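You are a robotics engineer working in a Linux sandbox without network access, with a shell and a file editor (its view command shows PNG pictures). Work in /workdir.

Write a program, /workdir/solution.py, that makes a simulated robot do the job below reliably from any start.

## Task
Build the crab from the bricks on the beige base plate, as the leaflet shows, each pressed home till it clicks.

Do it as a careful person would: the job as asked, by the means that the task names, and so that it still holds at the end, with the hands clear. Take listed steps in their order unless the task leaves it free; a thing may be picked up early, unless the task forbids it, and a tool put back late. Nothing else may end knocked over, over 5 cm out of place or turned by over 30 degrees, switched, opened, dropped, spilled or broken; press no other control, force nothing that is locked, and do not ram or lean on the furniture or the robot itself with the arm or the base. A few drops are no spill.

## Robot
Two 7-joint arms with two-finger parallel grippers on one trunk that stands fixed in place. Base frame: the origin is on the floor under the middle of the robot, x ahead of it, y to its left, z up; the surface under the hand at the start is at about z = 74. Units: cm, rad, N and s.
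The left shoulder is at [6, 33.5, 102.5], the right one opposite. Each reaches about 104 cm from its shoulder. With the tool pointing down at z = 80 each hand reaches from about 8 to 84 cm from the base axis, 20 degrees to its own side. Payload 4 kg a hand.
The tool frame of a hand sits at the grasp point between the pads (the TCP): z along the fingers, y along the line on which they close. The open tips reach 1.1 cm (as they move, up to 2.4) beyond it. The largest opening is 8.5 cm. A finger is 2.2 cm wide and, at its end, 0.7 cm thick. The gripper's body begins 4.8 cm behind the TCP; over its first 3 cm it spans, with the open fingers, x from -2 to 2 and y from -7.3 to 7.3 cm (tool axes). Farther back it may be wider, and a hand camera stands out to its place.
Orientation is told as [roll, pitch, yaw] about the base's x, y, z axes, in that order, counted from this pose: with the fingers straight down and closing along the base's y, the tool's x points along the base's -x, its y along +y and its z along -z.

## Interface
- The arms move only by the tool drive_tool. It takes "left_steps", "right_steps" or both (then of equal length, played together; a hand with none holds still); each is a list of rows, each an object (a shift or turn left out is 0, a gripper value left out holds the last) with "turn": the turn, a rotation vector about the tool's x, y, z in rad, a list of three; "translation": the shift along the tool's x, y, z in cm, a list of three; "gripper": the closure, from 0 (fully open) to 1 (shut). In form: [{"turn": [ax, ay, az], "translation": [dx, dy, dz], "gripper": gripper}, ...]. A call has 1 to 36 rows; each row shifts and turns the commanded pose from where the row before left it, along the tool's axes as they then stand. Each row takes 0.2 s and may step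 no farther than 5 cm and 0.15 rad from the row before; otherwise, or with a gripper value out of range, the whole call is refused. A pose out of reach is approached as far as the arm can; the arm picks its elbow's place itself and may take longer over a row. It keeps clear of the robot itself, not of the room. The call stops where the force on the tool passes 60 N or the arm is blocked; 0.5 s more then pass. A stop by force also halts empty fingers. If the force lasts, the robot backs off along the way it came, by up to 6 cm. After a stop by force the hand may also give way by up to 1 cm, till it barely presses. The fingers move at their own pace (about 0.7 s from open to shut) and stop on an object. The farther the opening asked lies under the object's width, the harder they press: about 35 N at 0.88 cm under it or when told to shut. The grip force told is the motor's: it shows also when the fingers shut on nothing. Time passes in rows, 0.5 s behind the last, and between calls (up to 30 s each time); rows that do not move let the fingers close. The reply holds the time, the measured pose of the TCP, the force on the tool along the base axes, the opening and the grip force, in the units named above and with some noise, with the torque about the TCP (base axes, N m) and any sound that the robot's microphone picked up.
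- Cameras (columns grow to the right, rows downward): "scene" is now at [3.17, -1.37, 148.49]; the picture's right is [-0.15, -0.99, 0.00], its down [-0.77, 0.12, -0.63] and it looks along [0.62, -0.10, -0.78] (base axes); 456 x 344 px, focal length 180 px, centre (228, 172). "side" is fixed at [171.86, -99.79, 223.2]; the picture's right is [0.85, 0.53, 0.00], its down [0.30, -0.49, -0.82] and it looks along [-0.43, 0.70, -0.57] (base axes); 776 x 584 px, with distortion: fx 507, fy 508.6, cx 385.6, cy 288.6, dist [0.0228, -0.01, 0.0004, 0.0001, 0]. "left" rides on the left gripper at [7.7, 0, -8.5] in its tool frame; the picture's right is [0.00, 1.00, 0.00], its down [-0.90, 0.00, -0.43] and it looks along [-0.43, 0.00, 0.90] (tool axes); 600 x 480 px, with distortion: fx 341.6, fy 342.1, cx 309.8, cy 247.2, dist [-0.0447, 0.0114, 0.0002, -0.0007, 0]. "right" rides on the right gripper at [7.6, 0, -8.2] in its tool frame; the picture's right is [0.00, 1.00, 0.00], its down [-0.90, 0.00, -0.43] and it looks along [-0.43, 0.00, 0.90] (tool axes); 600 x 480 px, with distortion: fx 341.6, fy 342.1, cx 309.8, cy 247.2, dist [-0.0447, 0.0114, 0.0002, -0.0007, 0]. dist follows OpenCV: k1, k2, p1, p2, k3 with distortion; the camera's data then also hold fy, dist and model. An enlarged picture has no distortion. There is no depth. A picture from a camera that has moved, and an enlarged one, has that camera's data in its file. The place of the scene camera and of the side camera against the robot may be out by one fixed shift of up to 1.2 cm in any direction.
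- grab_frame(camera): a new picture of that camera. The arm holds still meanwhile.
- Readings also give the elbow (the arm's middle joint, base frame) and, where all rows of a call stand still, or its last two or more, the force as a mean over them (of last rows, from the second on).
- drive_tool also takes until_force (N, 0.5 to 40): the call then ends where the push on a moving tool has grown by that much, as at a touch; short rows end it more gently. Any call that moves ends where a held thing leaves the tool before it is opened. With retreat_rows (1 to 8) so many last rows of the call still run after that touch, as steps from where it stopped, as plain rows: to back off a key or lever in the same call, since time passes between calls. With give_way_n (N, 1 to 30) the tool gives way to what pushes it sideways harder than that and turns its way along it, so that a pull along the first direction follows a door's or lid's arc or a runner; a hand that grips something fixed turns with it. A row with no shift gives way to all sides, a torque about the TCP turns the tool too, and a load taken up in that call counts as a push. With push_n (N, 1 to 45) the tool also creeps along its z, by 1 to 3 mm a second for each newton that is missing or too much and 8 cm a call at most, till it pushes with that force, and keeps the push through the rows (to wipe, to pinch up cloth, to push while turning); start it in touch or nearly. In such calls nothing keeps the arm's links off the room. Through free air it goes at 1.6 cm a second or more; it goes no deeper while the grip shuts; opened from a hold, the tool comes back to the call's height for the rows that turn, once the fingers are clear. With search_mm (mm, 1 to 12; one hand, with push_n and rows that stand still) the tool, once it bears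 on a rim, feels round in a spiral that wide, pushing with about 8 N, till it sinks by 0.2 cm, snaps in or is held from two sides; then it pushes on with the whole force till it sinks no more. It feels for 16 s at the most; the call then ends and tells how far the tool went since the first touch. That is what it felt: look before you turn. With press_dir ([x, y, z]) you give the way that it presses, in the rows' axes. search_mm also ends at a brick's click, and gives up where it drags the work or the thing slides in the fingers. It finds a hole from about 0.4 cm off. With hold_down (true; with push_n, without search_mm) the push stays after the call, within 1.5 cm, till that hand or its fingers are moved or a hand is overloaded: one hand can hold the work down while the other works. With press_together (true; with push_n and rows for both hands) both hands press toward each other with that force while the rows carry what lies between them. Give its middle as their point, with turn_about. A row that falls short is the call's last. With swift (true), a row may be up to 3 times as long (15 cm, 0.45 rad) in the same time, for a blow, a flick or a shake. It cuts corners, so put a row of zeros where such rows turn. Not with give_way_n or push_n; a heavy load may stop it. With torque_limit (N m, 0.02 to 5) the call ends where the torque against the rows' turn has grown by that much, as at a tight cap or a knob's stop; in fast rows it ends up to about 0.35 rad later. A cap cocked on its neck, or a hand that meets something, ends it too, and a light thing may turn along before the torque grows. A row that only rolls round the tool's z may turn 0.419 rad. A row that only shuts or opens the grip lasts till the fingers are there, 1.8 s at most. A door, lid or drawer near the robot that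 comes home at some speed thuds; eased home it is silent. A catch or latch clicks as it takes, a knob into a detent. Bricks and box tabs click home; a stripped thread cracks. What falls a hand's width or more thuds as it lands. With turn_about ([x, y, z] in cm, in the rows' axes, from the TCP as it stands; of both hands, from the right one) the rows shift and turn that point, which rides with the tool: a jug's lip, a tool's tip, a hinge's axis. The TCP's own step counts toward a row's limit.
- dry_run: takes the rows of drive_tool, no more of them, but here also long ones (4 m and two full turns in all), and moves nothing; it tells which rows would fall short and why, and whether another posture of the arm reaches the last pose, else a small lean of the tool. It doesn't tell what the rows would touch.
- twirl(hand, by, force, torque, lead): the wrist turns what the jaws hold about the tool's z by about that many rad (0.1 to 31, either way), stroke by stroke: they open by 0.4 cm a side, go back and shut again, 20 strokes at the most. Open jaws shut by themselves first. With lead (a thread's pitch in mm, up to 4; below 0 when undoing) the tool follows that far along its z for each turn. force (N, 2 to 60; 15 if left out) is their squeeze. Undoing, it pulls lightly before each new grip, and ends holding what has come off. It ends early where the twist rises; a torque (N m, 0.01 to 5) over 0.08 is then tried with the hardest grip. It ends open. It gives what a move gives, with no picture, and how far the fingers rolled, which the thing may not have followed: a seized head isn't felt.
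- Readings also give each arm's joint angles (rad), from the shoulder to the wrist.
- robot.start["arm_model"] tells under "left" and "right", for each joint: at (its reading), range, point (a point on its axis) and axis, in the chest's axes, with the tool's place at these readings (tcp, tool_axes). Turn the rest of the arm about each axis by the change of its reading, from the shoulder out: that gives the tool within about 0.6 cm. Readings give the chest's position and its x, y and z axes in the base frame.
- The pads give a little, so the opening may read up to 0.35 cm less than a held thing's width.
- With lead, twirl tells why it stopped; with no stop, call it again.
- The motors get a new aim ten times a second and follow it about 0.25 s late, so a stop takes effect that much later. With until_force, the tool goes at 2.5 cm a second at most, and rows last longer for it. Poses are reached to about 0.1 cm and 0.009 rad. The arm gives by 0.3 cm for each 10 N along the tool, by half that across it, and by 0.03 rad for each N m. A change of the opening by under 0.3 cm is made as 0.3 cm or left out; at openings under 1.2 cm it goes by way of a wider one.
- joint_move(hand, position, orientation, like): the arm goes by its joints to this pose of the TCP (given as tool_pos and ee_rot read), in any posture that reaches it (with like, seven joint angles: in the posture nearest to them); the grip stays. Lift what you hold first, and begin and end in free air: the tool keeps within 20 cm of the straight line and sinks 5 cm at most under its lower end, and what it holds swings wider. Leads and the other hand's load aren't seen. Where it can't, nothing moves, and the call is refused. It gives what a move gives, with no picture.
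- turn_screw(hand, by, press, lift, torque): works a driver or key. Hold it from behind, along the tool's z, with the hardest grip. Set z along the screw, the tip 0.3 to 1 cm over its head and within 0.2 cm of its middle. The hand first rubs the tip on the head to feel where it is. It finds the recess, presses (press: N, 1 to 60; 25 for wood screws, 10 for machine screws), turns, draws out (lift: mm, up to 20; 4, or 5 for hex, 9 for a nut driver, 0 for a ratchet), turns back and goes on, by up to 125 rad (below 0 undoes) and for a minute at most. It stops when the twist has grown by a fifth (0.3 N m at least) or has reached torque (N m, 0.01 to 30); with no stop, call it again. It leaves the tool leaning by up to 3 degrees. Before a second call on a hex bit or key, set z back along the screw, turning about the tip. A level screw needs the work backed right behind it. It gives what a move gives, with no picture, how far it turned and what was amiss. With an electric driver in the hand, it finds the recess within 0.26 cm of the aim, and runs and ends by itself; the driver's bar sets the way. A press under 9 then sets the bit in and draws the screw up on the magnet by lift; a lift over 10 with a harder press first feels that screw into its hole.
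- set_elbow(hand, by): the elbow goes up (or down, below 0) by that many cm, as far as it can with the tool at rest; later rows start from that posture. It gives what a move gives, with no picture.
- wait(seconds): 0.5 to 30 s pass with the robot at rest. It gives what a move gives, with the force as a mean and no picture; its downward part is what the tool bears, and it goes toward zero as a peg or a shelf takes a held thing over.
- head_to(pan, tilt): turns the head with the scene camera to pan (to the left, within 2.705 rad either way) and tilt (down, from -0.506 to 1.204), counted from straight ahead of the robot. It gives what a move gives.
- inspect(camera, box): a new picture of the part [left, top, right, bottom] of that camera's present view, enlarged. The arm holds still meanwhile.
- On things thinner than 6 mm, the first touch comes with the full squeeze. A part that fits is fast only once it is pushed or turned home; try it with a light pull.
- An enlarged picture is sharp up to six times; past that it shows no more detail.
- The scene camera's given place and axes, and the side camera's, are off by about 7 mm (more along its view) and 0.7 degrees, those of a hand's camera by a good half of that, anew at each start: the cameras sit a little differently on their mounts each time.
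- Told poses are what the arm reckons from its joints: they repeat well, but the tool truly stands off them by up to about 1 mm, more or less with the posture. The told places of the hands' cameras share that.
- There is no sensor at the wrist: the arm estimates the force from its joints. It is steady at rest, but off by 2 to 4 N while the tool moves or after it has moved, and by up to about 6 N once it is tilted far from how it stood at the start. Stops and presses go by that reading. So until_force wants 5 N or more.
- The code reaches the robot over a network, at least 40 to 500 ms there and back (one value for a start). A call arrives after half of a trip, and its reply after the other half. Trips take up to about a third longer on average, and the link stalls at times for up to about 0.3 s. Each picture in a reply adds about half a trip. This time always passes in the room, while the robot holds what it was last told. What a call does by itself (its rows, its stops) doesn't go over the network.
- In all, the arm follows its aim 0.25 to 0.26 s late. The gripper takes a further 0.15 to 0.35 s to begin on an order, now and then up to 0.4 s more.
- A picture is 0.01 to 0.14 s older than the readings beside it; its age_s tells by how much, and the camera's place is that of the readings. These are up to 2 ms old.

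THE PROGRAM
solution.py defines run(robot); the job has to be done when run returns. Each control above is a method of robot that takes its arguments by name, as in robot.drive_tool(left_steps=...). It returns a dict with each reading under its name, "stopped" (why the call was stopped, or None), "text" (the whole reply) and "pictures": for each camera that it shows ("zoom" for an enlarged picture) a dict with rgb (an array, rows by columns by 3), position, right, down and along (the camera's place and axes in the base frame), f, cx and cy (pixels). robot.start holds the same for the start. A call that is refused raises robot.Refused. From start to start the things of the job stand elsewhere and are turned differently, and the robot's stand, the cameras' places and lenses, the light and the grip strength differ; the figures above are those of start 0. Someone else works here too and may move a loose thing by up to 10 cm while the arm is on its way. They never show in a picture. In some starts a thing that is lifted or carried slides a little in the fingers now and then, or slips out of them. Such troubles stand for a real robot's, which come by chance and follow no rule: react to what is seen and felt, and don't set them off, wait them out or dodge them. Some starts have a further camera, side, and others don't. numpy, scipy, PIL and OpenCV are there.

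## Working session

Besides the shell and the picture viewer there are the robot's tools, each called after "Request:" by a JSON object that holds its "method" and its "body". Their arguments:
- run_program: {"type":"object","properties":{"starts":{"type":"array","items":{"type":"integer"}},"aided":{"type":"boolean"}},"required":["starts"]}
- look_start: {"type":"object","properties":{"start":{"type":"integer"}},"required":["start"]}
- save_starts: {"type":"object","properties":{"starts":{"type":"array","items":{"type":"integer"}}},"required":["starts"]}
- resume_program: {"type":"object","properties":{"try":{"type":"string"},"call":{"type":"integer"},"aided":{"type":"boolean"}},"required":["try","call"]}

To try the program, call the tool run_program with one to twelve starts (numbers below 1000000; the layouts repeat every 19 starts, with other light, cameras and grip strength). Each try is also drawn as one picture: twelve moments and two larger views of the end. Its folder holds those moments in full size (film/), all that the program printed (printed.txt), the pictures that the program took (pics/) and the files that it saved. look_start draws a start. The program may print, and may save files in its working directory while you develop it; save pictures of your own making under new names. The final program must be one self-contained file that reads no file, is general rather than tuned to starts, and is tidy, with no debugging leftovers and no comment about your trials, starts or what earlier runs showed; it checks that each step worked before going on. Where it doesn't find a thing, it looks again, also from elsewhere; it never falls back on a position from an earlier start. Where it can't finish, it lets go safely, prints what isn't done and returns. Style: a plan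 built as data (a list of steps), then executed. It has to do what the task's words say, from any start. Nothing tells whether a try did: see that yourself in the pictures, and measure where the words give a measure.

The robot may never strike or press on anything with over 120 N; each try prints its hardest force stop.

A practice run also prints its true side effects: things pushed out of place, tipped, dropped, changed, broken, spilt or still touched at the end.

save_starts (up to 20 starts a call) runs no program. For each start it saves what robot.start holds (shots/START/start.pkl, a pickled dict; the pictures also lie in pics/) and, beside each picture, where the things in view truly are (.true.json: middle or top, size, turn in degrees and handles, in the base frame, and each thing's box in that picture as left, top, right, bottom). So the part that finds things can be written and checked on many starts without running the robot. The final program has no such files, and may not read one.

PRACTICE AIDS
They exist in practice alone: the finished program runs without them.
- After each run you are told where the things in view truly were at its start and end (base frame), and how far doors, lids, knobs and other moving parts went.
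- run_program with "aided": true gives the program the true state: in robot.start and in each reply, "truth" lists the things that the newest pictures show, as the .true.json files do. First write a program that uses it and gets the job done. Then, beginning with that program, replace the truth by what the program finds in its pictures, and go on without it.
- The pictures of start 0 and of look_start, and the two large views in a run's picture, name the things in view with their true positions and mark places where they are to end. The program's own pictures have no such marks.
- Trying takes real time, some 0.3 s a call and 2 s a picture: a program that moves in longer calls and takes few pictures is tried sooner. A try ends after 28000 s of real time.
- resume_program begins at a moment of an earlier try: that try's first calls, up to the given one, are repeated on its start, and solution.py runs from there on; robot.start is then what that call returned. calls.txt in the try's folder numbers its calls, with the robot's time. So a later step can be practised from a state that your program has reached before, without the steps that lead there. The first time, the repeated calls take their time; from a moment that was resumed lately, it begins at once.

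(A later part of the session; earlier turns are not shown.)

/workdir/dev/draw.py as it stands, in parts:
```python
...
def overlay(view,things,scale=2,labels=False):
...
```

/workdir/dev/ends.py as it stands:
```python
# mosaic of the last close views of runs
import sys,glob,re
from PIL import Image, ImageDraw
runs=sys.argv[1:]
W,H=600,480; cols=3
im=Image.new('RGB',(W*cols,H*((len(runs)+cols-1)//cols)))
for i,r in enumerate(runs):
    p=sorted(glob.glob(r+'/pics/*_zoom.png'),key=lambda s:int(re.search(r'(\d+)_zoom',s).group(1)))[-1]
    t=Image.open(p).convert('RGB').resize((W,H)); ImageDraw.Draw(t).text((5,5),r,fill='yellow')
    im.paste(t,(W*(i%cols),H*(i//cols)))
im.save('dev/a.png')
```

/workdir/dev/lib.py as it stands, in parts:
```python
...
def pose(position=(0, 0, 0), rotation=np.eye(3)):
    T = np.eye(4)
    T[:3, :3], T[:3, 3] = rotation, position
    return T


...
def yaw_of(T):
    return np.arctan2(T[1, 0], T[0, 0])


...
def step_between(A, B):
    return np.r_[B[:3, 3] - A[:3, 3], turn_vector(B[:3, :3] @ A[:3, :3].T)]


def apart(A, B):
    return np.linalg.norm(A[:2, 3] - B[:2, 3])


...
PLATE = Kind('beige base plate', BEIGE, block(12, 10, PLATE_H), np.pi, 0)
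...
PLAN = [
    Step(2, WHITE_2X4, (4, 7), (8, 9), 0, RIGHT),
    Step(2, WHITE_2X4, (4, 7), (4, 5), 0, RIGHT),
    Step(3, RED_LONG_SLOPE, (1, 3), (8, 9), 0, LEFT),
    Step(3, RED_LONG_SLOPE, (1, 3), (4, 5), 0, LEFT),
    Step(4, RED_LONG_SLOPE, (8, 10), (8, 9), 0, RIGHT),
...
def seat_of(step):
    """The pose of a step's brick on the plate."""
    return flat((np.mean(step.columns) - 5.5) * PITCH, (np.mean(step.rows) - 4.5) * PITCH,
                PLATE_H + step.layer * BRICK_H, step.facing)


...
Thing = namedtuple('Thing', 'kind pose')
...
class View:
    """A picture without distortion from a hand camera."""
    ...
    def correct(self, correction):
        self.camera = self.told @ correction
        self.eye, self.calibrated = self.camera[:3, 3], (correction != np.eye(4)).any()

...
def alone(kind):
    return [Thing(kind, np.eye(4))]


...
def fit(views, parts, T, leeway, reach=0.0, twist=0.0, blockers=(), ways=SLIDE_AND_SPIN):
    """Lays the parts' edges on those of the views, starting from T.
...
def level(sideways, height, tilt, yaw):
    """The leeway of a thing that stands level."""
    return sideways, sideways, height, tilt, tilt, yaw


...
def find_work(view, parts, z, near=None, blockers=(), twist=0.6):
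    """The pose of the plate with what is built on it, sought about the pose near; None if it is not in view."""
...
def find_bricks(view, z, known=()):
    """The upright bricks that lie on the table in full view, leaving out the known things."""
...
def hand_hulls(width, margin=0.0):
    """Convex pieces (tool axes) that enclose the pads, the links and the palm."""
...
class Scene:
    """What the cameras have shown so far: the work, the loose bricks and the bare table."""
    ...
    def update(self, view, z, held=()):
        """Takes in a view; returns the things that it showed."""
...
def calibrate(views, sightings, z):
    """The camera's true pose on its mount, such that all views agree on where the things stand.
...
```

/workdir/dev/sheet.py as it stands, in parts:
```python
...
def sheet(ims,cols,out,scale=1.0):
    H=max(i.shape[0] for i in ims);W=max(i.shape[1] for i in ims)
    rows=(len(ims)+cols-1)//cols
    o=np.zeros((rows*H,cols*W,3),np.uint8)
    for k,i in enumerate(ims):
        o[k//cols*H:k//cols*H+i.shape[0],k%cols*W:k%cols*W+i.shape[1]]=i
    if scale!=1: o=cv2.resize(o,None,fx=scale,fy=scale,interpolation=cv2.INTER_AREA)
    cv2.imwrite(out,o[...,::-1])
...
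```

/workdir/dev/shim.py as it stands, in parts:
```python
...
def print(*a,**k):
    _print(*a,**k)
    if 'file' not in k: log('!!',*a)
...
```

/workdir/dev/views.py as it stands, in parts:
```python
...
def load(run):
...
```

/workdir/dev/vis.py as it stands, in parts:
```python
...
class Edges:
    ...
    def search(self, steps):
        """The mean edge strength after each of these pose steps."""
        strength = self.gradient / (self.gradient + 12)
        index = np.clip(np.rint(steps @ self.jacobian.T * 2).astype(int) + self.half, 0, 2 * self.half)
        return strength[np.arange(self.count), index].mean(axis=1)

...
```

```bash
cd /workdir; python dev/ends.py runs/040_*; sed -n 1,75p runs/040_start306/calls.txt | tr '\n' ';'; ls runs/040_start306/pics | grep png | head -50 | tr '\n' ' '
```

```text
1 0.1 s grab_frame;2 0.2 s grab_frame;3 2.1 s drive_tool;4 3.5 s drive_tool;5 3.6 s inspect;6 8.1 s drive_tool;7 9.8 s drive_tool;8 9.8 s inspect;9 13.8 s drive_tool;10 16.9 s drive_tool;11 18.7 s drive_tool;12 18.8 s inspect;13 24.6 s drive_tool;14 24.7 s inspect;15 30.0 s drive_tool;16 30.1 s inspect;17 42.9 s drive_tool;18 43.0 s inspect;19 46.0 s drive_tool;20 46.1 s inspect;21 49.5 s drive_tool;22 49.6 s inspect;23 52.6 s drive_tool;24 52.7 s inspect;25 57.4 s drive_tool;26 58.8 s drive_tool;27 58.9 s inspect;28 63.2 s drive_tool;29 63.3 s inspect;30 67.4 s drive_tool;31 67.5 s inspect;32 70.4 s drive_tool;33 70.5 s inspect;34 74.1 s drive_tool;35 77.2 s drive_tool;36 79.3 s drive_tool;37 79.4 s inspect;38 84.8 s drive_tool;39 84.9 s inspect;40 90.5 s drive_tool;41 90.6 s inspect;42 102.0 s drive_tool;43 104.2 s drive_tool;44 107.3 s drive_tool;45 109.2 s drive_tool;46 109.3 s inspect;47 115.4 s drive_tool;48 115.5 s inspect;49 121.0 s drive_tool;50 121.0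 s inspect;51 138.9 s drive_tool;52 139.0 s inspect;53 142.1 s drive_tool;54 142.2 s inspect;55 145.7 s drive_tool;56 145.8 s inspect;57 149.3 s drive_tool;58 149.4 s inspect;59 153.5 s drive_tool;60 160.8 s drive_tool;61 160.9 s inspect;62 164.6 s drive_tool;63 164.7 s inspect;64 168.6 s drive_tool;65 168.7 s inspect;66 172.3 s drive_tool;67 172.4 s inspect;68 176.1 s drive_tool;69 176.2 s inspect;70 178.8 s drive_tool;71 180.8 s drive_tool;72 187.1 s drive_tool;73 188.9 s drive_tool;74 190.7 s drive_tool;75 190.8 s inspect;000_left.png 000_right.png 000_scene.png 000_side.png 001_right.png 002_left.png 005_zoom.png 009_zoom.png 014_zoom.png 018_zoom.png 021_zoom.png 024_zoom.png 026_zoom.png 029_zoom.png 031_zoom.png 035_zoom.png 038_zoom.png 040_zoom.png 043_zoom.png 048_zoom.png 051_zoom.png 054_zoom.png 061_zoom.png 064_zoom.png 066_zoom.png 069_zoom.png 071_zoom.png 073_zoom.png 076_zoom.png 080_zoom.png 082_zoom.png 084_zoom.png 087_zoom.png 089_zoom.png 096_zoom.png 100_zoom.png 102_zoom.png 104_zoom.png 107_zoom.png 109_zoom.png 112_zoom.png 114_zoom.png 116_zoom.png 119_zoom.png 121_zoom.png 123_zoom.png 125_zoom.png 129_zoom.png 131_zoom.png 133_zoom.png 
```

View /workdir/dev/a.png

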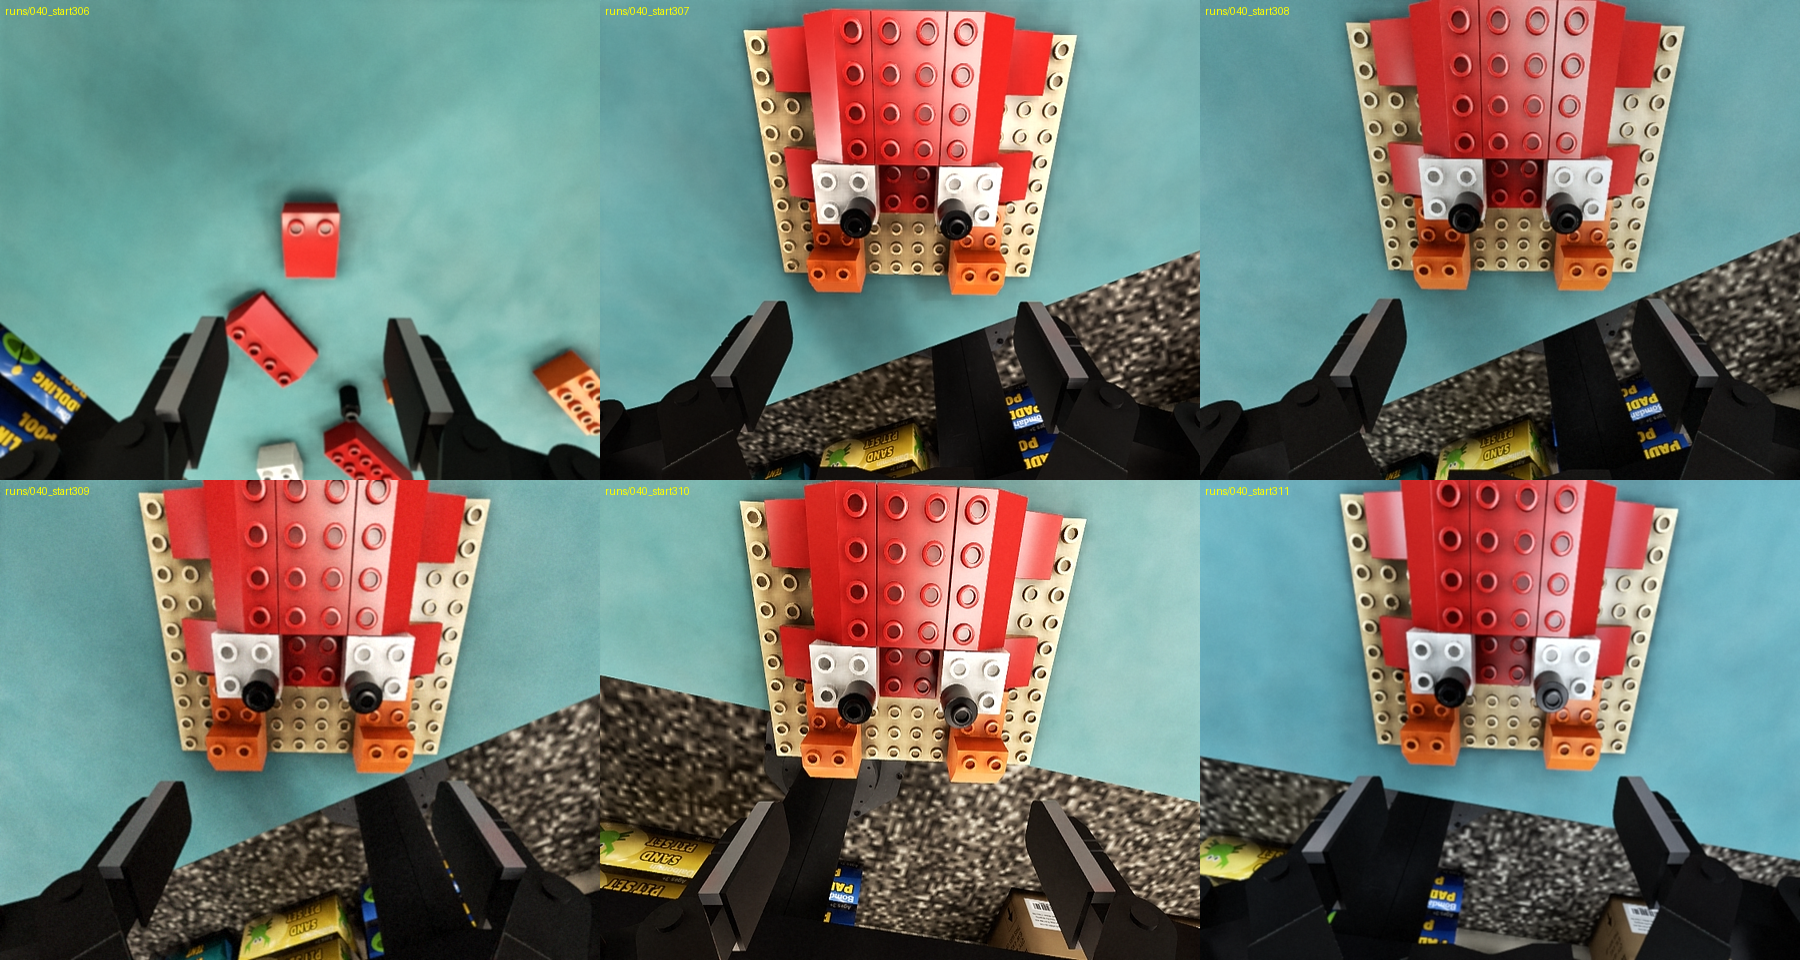

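```bash
cd /workdir && cat dev/draw.py dev/sheet.py | head -60; cat > dev/t36.py <<'EOF'
import sys,json,glob; sys.path.insert(0,'/workdir/dev')
from lib import *
run=sys.argv[1]
files=sorted(glob.glob(run+'/pics/*_zoom.json'),key=lambda f:int(f.split('/')[-1].split('_')[0]))
for f in files[:int(sys.argv[2])]:
    p=json.load(open(f)); print(f.split('/')[-1],p['position'],p['f'],p['cx'],p['cy'])
EOF
python dev/t36.py runs/040_start306 45; cat runs/040_start306/pics/002_left.json
```

```text
from lib import *
def overlay(view,things,scale=2,labels=False):
    im=np.clip(view.smooth,0,255).astype(np.uint8)
    if labels:
        pal=np.array([[128,128,128],[0,160,160],[220,0,0],[255,140,0],[200,190,90],[255,255,255],[0,0,0],[120,0,160]],np.uint8)
        im=pal[view.labels]
    im=cv2.resize(im,None,fx=scale,fy=scale,interpolation=cv2.INTER_CUBIC)
    for c in cv2.findContours(view.covered.astype(np.uint8),cv2.RETR_LIST,cv2.CHAIN_APPROX_SIMPLE)[0]:
        cv2.polylines(im,[(c*scale).astype(np.int32)],True,(255,0,255),1)
    for t in things:
        e=Edges(view,alone(t.kind),t.pose,[o for o in things if o is not t],0.1)
        if e.count>=20:
            for u,v in (e.uv+0.5)*scale-0.5:
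                im[int(v):int(v)+scale,int(u):int(u)+scale]=(0,255,0) if t.kind.colour not in (WHITE,BEIGE) else (0,0,255)
    return im
import sys,pickle,numpy as np,cv2
def sheet(ims,cols,out,scale=1.0):
    H=max(i.shape[0] for i in ims);W=max(i.shape[1] for i in ims)
    rows=(len(ims)+cols-1)//cols
    o=np.zeros((rows*H,cols*W,3),np.uint8)
    for k,i in enumerate(ims):
        o[k//cols*H:k//cols*H+i.shape[0],k%cols*W:k%cols*W+i.shape[1]]=i
    if scale!=1: o=cv2.resize(o,None,fx=scale,fy=scale,interpolation=cv2.INTER_AREA)
    cv2.imwrite(out,o[...,::-1])
if __name__=='__main__':
    P=pickle.load(open(sys.argv[1],'rb'))
    idx=[int(a) for a in sys.argv[3:]] or range(len(P))
    sheet([P[i]['pic']['rgb'] for i in idx],int(sys.argv[2]),'/workdir/dev/a.png')
005_zoom.json [48.32, -18.95, 106.44] 327.4 309.2 246.8
009_zoom.json [48.35, 18.96, 106.47] 327.4 309.2 246.8
014_zoom.json [62.9, 16.08, 98.45] 327.4 309.2 246.8
018_zoom.json [69.06, 14.37, 98.44] 327.4 309.2 246.8
021_zoom.json [67.55, 20.51, 98.42] 327.4 309.2 246.8
024_zoom.json [46.86, 31.4, 114.43] 327.4 309.2 246.8
026_zoom.json [48.34, 20.64, 106.39] 327.4 309.2 246.8
029_zoom.json [63.09, 23.73, 104.83] 327.4 309.2 246.8
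031_zoom.json [60.29, 10.51, 103.91] 327.4 309.2 246.8
035_zoom.json [47.05, -31.48, 114.49] 327.4 309.2 246.8
038_zoom.json [48.42, -20.7, 106.44] 327.4 309.2 246.8
040_zoom.json [63.13, -23.76, 104.79] 327.4 309.2 246.8
043_zoom.json [60.25, -10.44, 103.93] 327.4 309.2 246.8
048_zoom.json [62.12, -13.68, 103.45] 327.4 309.2 246.8
051_zoom.json [68.22, -11.65, 103.53] 327.4 309.2 246.8
054_zoom.json [66.95, -17.99, 103.43] 327.4 309.2 246.8
061_zoom.json [63.0, 15.84, 103.51] 327.4 309.2 246.8
064_zoom.json [69.1, 13.94, 103.53] 327.4 309.2 246.8
066_zoom.json [67.58, 20.18, 103.41] 327.4 309.2 246.8
069_zoom.json [46.68, 30.06, 114.45] 327.4 309.2 246.8
071_zoom.json [48.16, 15.81, 106.48] 327.4 309.2 246.8
073_zoom.json [63.14, 28.98, 104.85] 327.4 309.2 246.8
076_zoom.json [60.14, 5.45, 103.98] 327.4 309.2 246.8
080_zoom.json [46.83, -30.22, 114.53] 327.4 309.2 246.8
082_zoom.json [48.27, -15.9, 106.57] 327.4 309.2 246.8
084_zoom.json [63.29, -28.97, 104.95] 327.4 309.2 246.8
087_zoom.json [60.16, -5.44, 104.17] 327.4 309.2 246.8
089_zoom.json [64.87, -12.47, 96.56] 327.4 309.2 246.8
096_zoom.json [66.07, -10.42, 96.41] 327.4 309.2 246.8
100_zoom.json [72.3, 21.92, 94.64] 327.4 309.2 246.8
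102_zoom.json [63.65, 26.24, 97.46] 327.4 309.2 246.8
104_zoom.json [77.04, 25.1, 97.46] 327.4 309.2 246.8
107_zoom.json [71.31, 37.11, 97.42] 327.4 309.2 246.8
109_zoom.json [69.19, 37.0, 94.45] 327.4 309.2 246.8
112_zoom.json [71.35, 37.18, 97.44] 327.4 309.2 246.8
114_zoom.json [77.11, 25.23, 97.5] 327.4 309.2 246.8
116_zoom.json [63.82, 26.2, 97.42] 327.4 309.2 246.8
119_zoom.json [46.67, 29.72, 114.39] 327.4 309.2 246.8
121_zoom.json [48.16, 14.91, 106.39] 327.4 309.2 246.8
123_zoom.json [63.2, 29.75, 104.79] 327.4 309.2 246.8
125_zoom.json [60.14, 4.52, 103.98] 327.4 309.2 246.8
129_zoom.json [46.85, -29.64, 114.45] 327.4 309.2 246.8
131_zoom.json [48.38, -14.82, 106.4] 327.4 309.2 246.8
133_zoom.json [63.35, -29.74, 104.91] 327.4 309.2 246.8
135_zoom.json [60.41, -4.56, 103.95] 327.4 309.2 246.8
{"position": [44.29, 15.72, 111.53], "right": [-0.0004, 1.0, -0.0018], "down": [0.9015, 0.0011, 0.4328], "along": [0.4328, -0.0014, -0.9015], "f": 341.6, "cx": 309.8, "cy": 247.2, "fy": 342.1, "dist": [-0.0447, 0.0114, 0.0002, -0.0007, 0], "model": "radial", "age_s": 0.053}
```

```bash
cd /workdir && cat > dev/off.py <<'EOF'
# offline access to the pictures of a run without the shim
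import sys,json,glob; sys.path.insert(0,'/workdir/dev')
from draw import *; from sheet import sheet
def mount_of(run,name):
    import pickle
    f=sorted(glob.glob(run+'/pics/000_%s.json'%name))[0]; p=json.load(open(f))
    R=np.array([[0,1,0],[-.9015,0,-.4328],[-.4328,0,.9015]]).T
    return pose((7.7,0,-8.5) if name=='left' else (7.6,0,-8.2),Rotation.from_matrix(R).as_matrix())
def get(run,n,name,corr=np.eye(4),width=8.5):
    f=run+'/pics/%03d_zoom.json'%n
    p=json.load(open(f)); p['rgb']=cv2.imread(f[:-4]+'png')[...,::-1]
    v=View(p,mount_of(run,name),corr,hand_hulls(width,0.12 if np.any(corr!=np.eye(4)) else 0.6)); v.rgb=p['rgb']
    return v
def fmt(T): return '(%.2f %.2f %.2f y%.1f)'%(*T[:3,3],np.degrees(yaw_of(T)))
EOF
cat > dev/t37.py <<'EOF'
from off import *
run='runs/040_start306'
ims=[]
for ns in ((14,18,21),(61,64,66)):
    sc=Scene(); sc.update(get(run,5,'right'),74.0); sc.update(get(run,9,'left'),74.0)
    vs=[get(run,n,'left') for n in ns]
    for it in range(3):
        S=[sc.update(v,74.0) for v in vs]
        for n,s in zip(ns,S): print(n,[t.kind.name+fmt(t.pose) for t in s])
        if it==0: ims+=[overlay(v,s,1) for v,s in zip(vs,S)]
        c=calibrate(vs,S,74.0); print('cal',None if c is None else step_between(np.eye(4),c).round(4))
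        if c is None: break
        for v in vs: v.correct(c)
sheet(ims,3,'dev/a.png')
EOF
PYTHONPATH=dev python dev/t37.py
```

```text
Traceback (most recent call last):
  File "/workdir/dev/t37.py", line 1, in <module>
    from off import *
  File "/workdir/dev/off.py", line 3, in <module>
    from draw import *; from sheet import sheet
    ^^^^^^^^^^^^^^^^^^
  File "/workdir/dev/draw.py", line 1, in <module>
    from lib import *
  File "/workdir/dev/lib.py", line 11, in <module>
    import cv2
ModuleNotFoundError: No module named 'cv2'
```

View /workdir/dev/a.png

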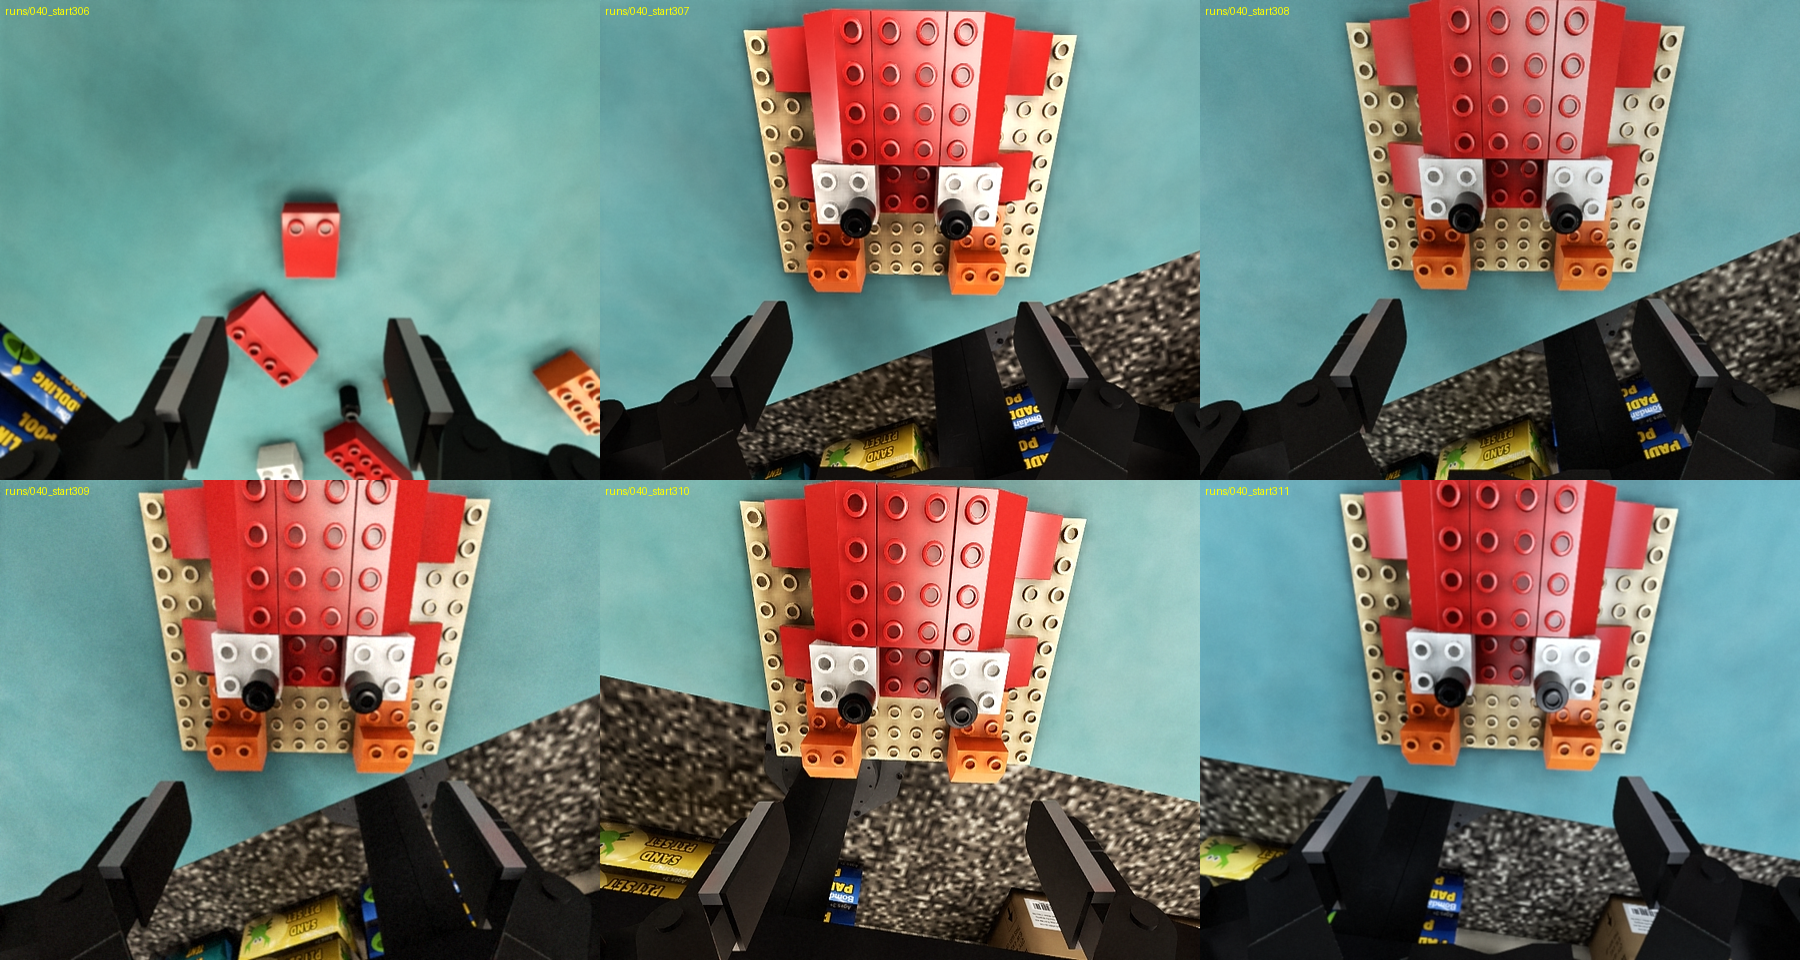

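```bash
cd /workdir && rm -f dev/a.png && python dev/t37.py
```

```text
14 ['red 2x3 sloped brick(64.25 11.47 73.98 y-82.7)', 'red 2x4 brick(92.92 17.37 74.03 y85.7)', 'white 2x4 brick(71.31 6.83 74.05 y103.8)', 'white 2x4 brick(71.51 30.19 73.99 y102.3)']
18 ['red 2x4 brick(64.30 10.88 74.07 y98.0)', 'white 2x2 brick(57.11 12.95 74.00 y72.9)', 'white 2x4 brick(71.19 30.33 74.00 y102.3)', 'black round brick(66.49 17.21 74.03 y0.0)', 'black round brick(59.26 25.87 74.03 y0.0)']
21 ['red 2x4 sloped brick(64.53 6.97 74.03 y7.9)', 'orange 2x4 brick(82.80 8.64 73.96 y103.4)', 'white 2x2 brick(57.11 12.56 74.00 y72.9)']
cal None
61 ['red 2x4 brick(92.67 17.46 74.06 y85.5)', 'red 2x3 sloped brick(78.95 22.04 74.05 y-105.5)', 'orange 2x2 sloped brick(71.78 15.97 74.01 y-68.9)', 'white 2x4 brick(71.46 30.11 74.02 y102.0)', 'black round brick(66.74 17.09 74.02 y-0.0)', 'black round brick(59.61 25.60 74.03 y0.0)']
64 ['red 2x4 sloped brick(64.11 10.88 74.02 y7.6)', 'red 2x3 sloped brick(78.60 22.11 74.06 y-105.5)', 'orange 2x4 brick(54.52 4.67 73.97 y69.5)', 'black round brick(66.46 17.19 74.02 y0.0)', 'black round brick(59.34 25.70 74.01 y0.0)']
66 ['red 2x4 sloped brick(64.63 7.00 74.02 y7.8)', 'orange 2x4 brick(82.65 8.76 74.01 y103.3)', 'white 2x2 brick(57.24 12.65 74.00 y72.6)', 'black round brick(59.40 25.38 74.03 y0.0)']
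cal [-0.0441 -0.0994  0.2059  0.005   0.0014  0.0006]
61 ['red 2x4 brick(92.14 17.46 74.07 y85.7)', 'red 2x3 sloped brick(78.66 21.93 74.05 y-105.5)', 'orange 2x2 sloped brick(71.58 15.93 74.02 y-69.1)', 'white 2x4 brick(71.09 7.02 74.05 y104.0)', 'white 2x4 brick(71.25 29.97 74.02 y102.1)', 'black round brick(66.57 17.05 74.02 y-0.0)', 'black round brick(59.50 25.49 74.03 y0.0)']
64 ['red 2x4 sloped brick(64.25 10.76 74.00 y7.6)', 'red 2x4 sloped brick(64.75 25.26 74.09 y4.8)', 'orange 2x4 brick(54.74 4.62 74.06 y69.6)', 'white 2x4 brick(71.31 29.89 74.09 y102.2)', 'black round brick(66.59 17.05 74.02 y0.0)', 'black round brick(59.54 25.47 74.01 y-0.0)']
66 ['red 2x4 sloped brick(64.66 7.49 74.01 y8.0)', 'orange 2x4 brick(82.58 8.96 74.05 y103.1)', 'orange 2x2 sloped brick(71.54 15.90 74.05 y-68.8)', 'white 2x2 brick(57.36 12.85 73.99 y72.5)', 'black round brick(59.50 25.48 74.03 y0.0)']
cal [-0.0416 -0.2308  0.5851  0.0046  0.0014  0.0006]
61 ['red 2x4 brick(64.39 10.79 74.10 y97.7)', 'red 2x4 brick(91.80 17.50 74.06 y85.7)', 'red 2x3 sloped brick(78.52 21.82 74.04 y-105.3)', 'orange 2x2 sloped brick(71.55 15.92 74.04 y-69.3)', 'white 2x4 brick(71.06 7.13 73.99 y104.2)', 'white 2x4 brick(71.22 29.83 74.03 y102.2)', 'black round brick(66.58 17.04 74.02 y-0.0)', 'black round brick(59.61 25.38 74.02 y-0.0)']
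64 ['red 2x6 brick(64.65 9.20 74.14 y97.9)', 'red 2x3 sloped brick(78.54 21.80 74.05 y-103.0)', 'red 2x4 sloped brick(64.76 25.20 74.11 y5.1)', 'orange 2x4 brick(54.84 4.77 74.03 y69.7)', 'orange 2x2 sloped brick(71.56 15.93 74.04 y-69.6)', 'white 2x4 brick(71.23 29.77 74.11 y102.1)', 'black round brick(66.58 17.05 74.01 y-0.0)', 'black round brick(59.63 25.35 74.00 y-0.0)']
66 ['red 2x4 sloped brick(64.68 7.58 73.97 y7.9)', 'red 2x3 sloped brick(64.22 11.64 74.02 y-84.5)', 'orange 2x4 brick(82.40 9.06 74.03 y103.1)', 'orange 2x2 sloped brick(71.52 15.90 74.09 y-68.7)', 'white 2x4 brick(71.11 7.14 74.03 y103.6)', 'white 2x2 brick(57.43 12.86 74.08 y72.7)', 'black round brick(66.54 17.08 74.03 y-0.0)', 'black round brick(59.60 25.35 74.01 y0.0)']
cal [-5.750e-02 -3.818e-01  9.964e-01  4.200e-03  2.000e-03  8.000e-04]
```

```bash
cd /workdir && cat > dev/t38.py <<'EOF'
from off import *
import time
run='runs/040_start306'
def evidence(v,S): return sum(fit([v],alone(t.kind),t.pose,level(1,0.1,0.005,0.1),blockers=[o for o in S if o is not t]).evidence for t in S)
for ns in ((14,18,21),(61,64,66)):
    vs=[get(run,n,'left') for n in ns]
    for dz in np.arange(-1,2.6,.5):
        t0=time.time()
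        for v in vs: v.correct(pose((0,0,dz)))
        S=[find_bricks(v,74.0) for v in vs]
        print(dz,[len(s) for s in S],[round(evidence(v,s)) for v,s in zip(vs,S)],'%.1fs'%(time.time()-t0))
vs=[get(run,n,'left') for n in (61,64,66)]
for it in range(8):
    S=[find_bricks(v,74.0) for v in vs]
    c=calibrate(vs,S,74.0); print([len(s) for s in S],'cal',None if c is None else step_between(np.eye(4),c).round(4))
    for v in vs: v.correct(c)
EOF
python dev/t38.py; for r in runs/03[3-8]*; do grep -h calibration $r/log.txt 2>/dev/null | awk -v r=$r '{gsub(/\[|\]/," "); printf "%s ", $4} END{print r}'; done
```

```text
-1.0 [1, 2, 2] [20, 52, 41] 3.6s
-0.5 [3, 4, 2] [105, 100, 61] 3.6s
0.0 [4, 5, 3] [157, 152, 102] 3.6s
0.5 [6, 5, 3] [250, 178, 81] 3.8s
1.0 [9, 7, 6] [578, 427, 299] 3.8s
1.5 [10, 8, 5] [825, 567, 335] 3.9s
2.0 [10, 8, 5] [802, 564, 350] 4.0s
2.5 [8, 6, 4] [400, 385, 280] 4.0s
-1.0 [7, 5, 5] [177, 131, 162] 4.3s
-0.5 [5, 5, 4] [162, 154, 144] 4.3s
0.0 [6, 5, 4] [219, 175, 126] 4.3s
0.5 [7, 6, 6] [305, 251, 222] 4.3s
1.0 [9, 9, 8] [548, 527, 396] 4.3s
1.5 [10, 9, 8] [740, 676, 523] 4.3s
2.0 [10, 9, 8] [709, 673, 530] 4.1s
2.5 [10, 9, 8] [603, 511, 468] 4.2s
[6, 5, 4] cal [-0.0441 -0.0994  0.2059  0.005   0.0014  0.0006]
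[7, 6, 5] cal [-0.0416 -0.2308  0.5851  0.0046  0.0014  0.0006]
[8, 8, 8] cal [-5.750e-02 -3.818e-01  9.964e-01  4.200e-03  2.000e-03  8.000e-04]
[10, 9, 8] cal [ 0.1665 -0.4796  1.3282  0.0044 -0.0049 -0.0025]
[10, 9, 8] cal [ 0.1939 -0.538   1.4616  0.004  -0.006  -0.0026]
[10, 9, 8] cal [ 0.1856 -0.5525  1.4824  0.0037 -0.0058 -0.0026]
[10, 9, 8] cal [ 0.1752 -0.5603  1.4981  0.0036 -0.0054 -0.0024]
[10, 9, 8] cal [ 0.1665 -0.5711  1.5137  0.0034 -0.0051 -0.0024]
-0.4939 -0.4962 0.0929 0.093 runs/033_start16
-0.4011 -4.463e-01 5.874e-01 5.989e-01 runs/033_start211
-0.3838 -0.3974 -7.308e-01 -7.588e-01 runs/033_start212
-0.3097 -0.3252 -0.4337 -0.4449 runs/033_start213
-0.1729 -0.1763 -0.0749 -0.0739 runs/033_start220
4.605e-01 7.253e-01 -0.4647 -0.465 runs/033_start221
runs/034_start220
runs/035_start220
-0.5802 -0.6009 -0.6315 -6.393e-01 runs/036_start100
0.0539 0.0545 0.9217 9.460e-01 runs/036_start101
-8.291e-01 -9.033e-01 5.230e-02 5.270e-02 runs/036_start102
0.2726 0.2987 -3.071e-01 -3.071e-01 runs/036_start103
74.08526466054639 0.8998 0.9076 -0.7812 -1.3392e+00 runs/036_start104
-0.332 -0.3545 -0.2688 -0.2702 runs/036_start105
0.1171 0.112 0.2495 0.2508 runs/037_start106
0.3332 0.3564 -0.8685 -0.8821 runs/037_start107
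0.2431 0.2632 0.2047 0.2054 runs/037_start108
2.457e-01 2.555e-01 -0.1152 -0.1133 runs/037_start109
-5.116e-01 -5.387e-01 -2.871e-01 -2.888e-01 runs/037_start110
-7.073e-01 -9.178e-01 -0.3705 -0.3708 runs/037_start111
-3.286e-01 -0.3527 0.6816 6.907e-01 runs/038_start112
-0.6466 -0.6948 -0.4902 -0.4907 runs/038_start113
3.955e-01 5.232e-01 0.0897 0.0914 runs/038_start114
0.009 0.0321 5.520e-02 5.500e-02 runs/038_start115
6.077e-01 8.004e-01 0.2056 0.2058 runs/038_start116
-0.2756 -0.2757 -8.285e-01 -8.574e-01 runs/038_start117
```

```bash
cd /workdir && cat > dev/t39.py <<'EOF'
from off import *
run=sys.argv[1]
files=sorted(glob.glob(run+'/pics/*_zoom.json'),key=lambda f:int(f.split('/')[-1].split('_')[0]))
work=None; built=0
for f in files[7:]:
    n=int(f.split('/')[-1].split('_')[0]); p=json.load(open(f))
    if work is not None and np.linalg.norm(np.array(p['position'][:2])-work[:2,3])>16: continue
    if p['position'][2]>100: continue
    v=get(run,n,'right',width=4)
    best=None
    for b in range(built,min(built+2,21)):
        parts=alone(PLATE)+[Thing(s.kind,seat_of(s)) for s in PLAN[:b]]
        T=find_work(v,parts,74.0,work,twist=.2)
        if T is not None:
            e=fit([v],parts,T,level(.3,.3,.01,.02)).evidence
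            if best is None or e>best[0]+15: best=(e,b,T)
    if best:
        if work is None or apart(work,best[2])>.45 or best[1]!=built: print(n,p['position'],best[1],fmt(best[2]),flush=True)
        work,built=best[2],best[1]
EOF
timeout 550 python dev/t39.py runs/040_start310
```

```text
34 [65.94, -14.67, 98.46] 0 (65.75 -10.60 74.54 y-88.1)
60 [60.74, -10.68, 96.43] 0 (66.01 -11.05 74.51 y-88.1)
67 [60.96, -10.87, 96.45] 0 (60.96 -10.06 74.48 y-88.0)
89 [67.33, -17.55, 87.69] 1 (60.79 -9.67 74.51 y-88.0)
123 [60.33, -1.93, 89.6] 1 (60.53 -9.93 74.51 y-87.8)
125 [60.17, -2.08, 87.24] 2 (60.52 -9.93 74.53 y-87.8)
144 [66.79, -11.92, 89.67] 2 (60.41 -9.28 74.49 y-87.6)
156 [66.69, -12.23, 91.02] 3 (60.31 -9.32 74.50 y-88.3)
176 [60.59, -12.16, 91.14] 4 (60.62 -9.27 74.48 y-88.3)
193 [66.81, -6.77, 89.74] 4 (60.44 -9.82 74.54 y-88.3)
199 [66.63, -6.75, 86.48] 5 (60.20 -9.77 74.50 y-88.2)
253 [60.06, -6.77, 91.11] 6 (60.04 -9.59 74.49 y-88.0)
275 [62.91, -4.16, 91.06] 7 (59.80 -8.89 74.47 y-88.0)
296 [62.98, -13.54, 86.49] 8 (59.71 -8.79 74.53 y-88.2)
320 [60.52, -4.29, 88.46] 8 (58.96 -9.05 74.48 y-87.2)
325 [60.48, -4.29, 93.19] 9 (58.92 -9.06 74.48 y-87.1)
362 [60.78, -13.66, 92.94] 10 (58.59 -8.82 74.54 y-86.8)
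378 [54.52, -9.17, 89.71] 11 (59.15 -9.03 74.49 y-86.8)
405 [70.86, -9.86, 97.49] 11 (58.50 -9.02 74.54 y-86.5)
448 [54.03, -5.99, 92.94] 12 (59.09 -8.99 74.50 y-86.5)
490 [54.61, -12.74, 92.89] 13 (59.17 -9.41 74.52 y-86.6)
528 [55.92, -9.03, 91.03] 14 (59.10 -8.97 74.53 y-86.2)
548 [62.46, 2.34, 90.48] 15 (58.59 -9.09 74.55 y-85.3)
580 [57.93, -2.97, 93.81] 15 (58.80 -8.64 74.46 y-85.2)
585 [62.97, -3.86, 92.87] 15 (58.58 -9.15 74.53 y-85.1)
596 [62.79, -3.7, 94.32] 16 (58.29 -8.95 74.51 y-84.8)
609 [65.68, -4.68, 90.34] 17 (58.12 -8.43 74.52 y-84.6)
643 [65.87, -10.95, 91.16] 18 (58.01 -8.47 74.56 y-84.6)
683 [64.54, -5.4, 92.21] 19 (57.58 -8.30 74.52 y-84.5)
687 [63.9, -6.02, 92.27] 19 (57.00 -8.89 74.52 y-84.8)
691 [61.86, -8.84, 96.5] 19 (55.14 -10.87 74.50 y-75.2)
744 [62.09, -11.84, 91.98] 20 (54.47 -10.73 74.54 y-78.9)
748 [61.72, -12.45, 92.02] 20 (54.14 -11.27 74.54 y-78.9)
```

```bash
cd /workdir && cat > dev/pics.py <<'EOF'
# sheet of the zoom pictures of a run between two picture numbers
import sys,glob,re,json
from PIL import Image, ImageDraw
run,a,b=sys.argv[1],int(sys.argv[2]),int(sys.argv[3])
num=lambda s:int(re.search(r'(\d+)_zoom',s).group(1))
ps=[p for p in sorted(glob.glob(run+'/pics/*_zoom.png'),key=num) if a<=num(p)<=b][:16]
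W,H=450,360; cols=4
im=Image.new('RGB',(W*cols,H*((len(ps)+cols-1)//cols)))
for i,p in enumerate(ps):
    t=Image.open(p).convert('RGB').resize((W,H)); ImageDraw.Draw(t).text((5,5),'%d %s'%(num(p),json.load(open(p[:-3]+'json'))['position']),fill='yellow')
    im.paste(t,(W*(i%cols),H*(i//cols)))
im.save('dev/a.png')
EOF
python dev/pics.py runs/040_start310 674 706; sed -n 615,665p runs/040_start310/calls.txt | tr '\n' ';'
```

```text
615 1352.6 s inspect;616 1354.9 s drive_tool;617 1357.0 s drive_tool;618 1358.5 s drive_tool;619 1360.9 s drive_tool;620 1361.3 s inspect;621 1363.3 s drive_tool;622 1363.7 s inspect;623 1366.0 s drive_tool;624 1371.7 s drive_tool;625 1372.0 s inspect;626 1379.3 s drive_tool;627 1379.7 s inspect;628 1386.9 s drive_tool;629 1387.3 s inspect;630 1389.9 s drive_tool;631 1390.2 s inspect;632 1393.0 s drive_tool;633 1393.3 s inspect;634 1397.3 s drive_tool;635 1400.5 s drive_tool;636 1402.7 s drive_tool;637 1404.5 s drive_tool;638 1404.9 s inspect;639 1407.3 s drive_tool;640 1409.3 s drive_tool;641 1410.7 s drive_tool;642 1413.4 s drive_tool;643 1413.8 s inspect;644 1415.8 s drive_tool;645 1416.1 s inspect;646 1418.5 s drive_tool;647 1424.1 s drive_tool;648 1424.4 s inspect;649 1431.8 s drive_tool;650 1432.2 s inspect;651 1434.2 s drive_tool;652 1435.3 s drive_tool;653 1437.0 s drive_tool;654 1438.6 s drive_tool;655 1439.0 s inspect;656 1442.2 s drive_tool;657 1444.5 s drive_tool;658 1446.2 s drive_tool;659 1447.8 s drive_tool;660 1448.9 s drive_tool;661 1450.1 s drive_tool;662 1451.8 s drive_tool;663 1452.2 s inspect;664 1455.5 s drive_tool;665 1457.9 s drive_tool;
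```

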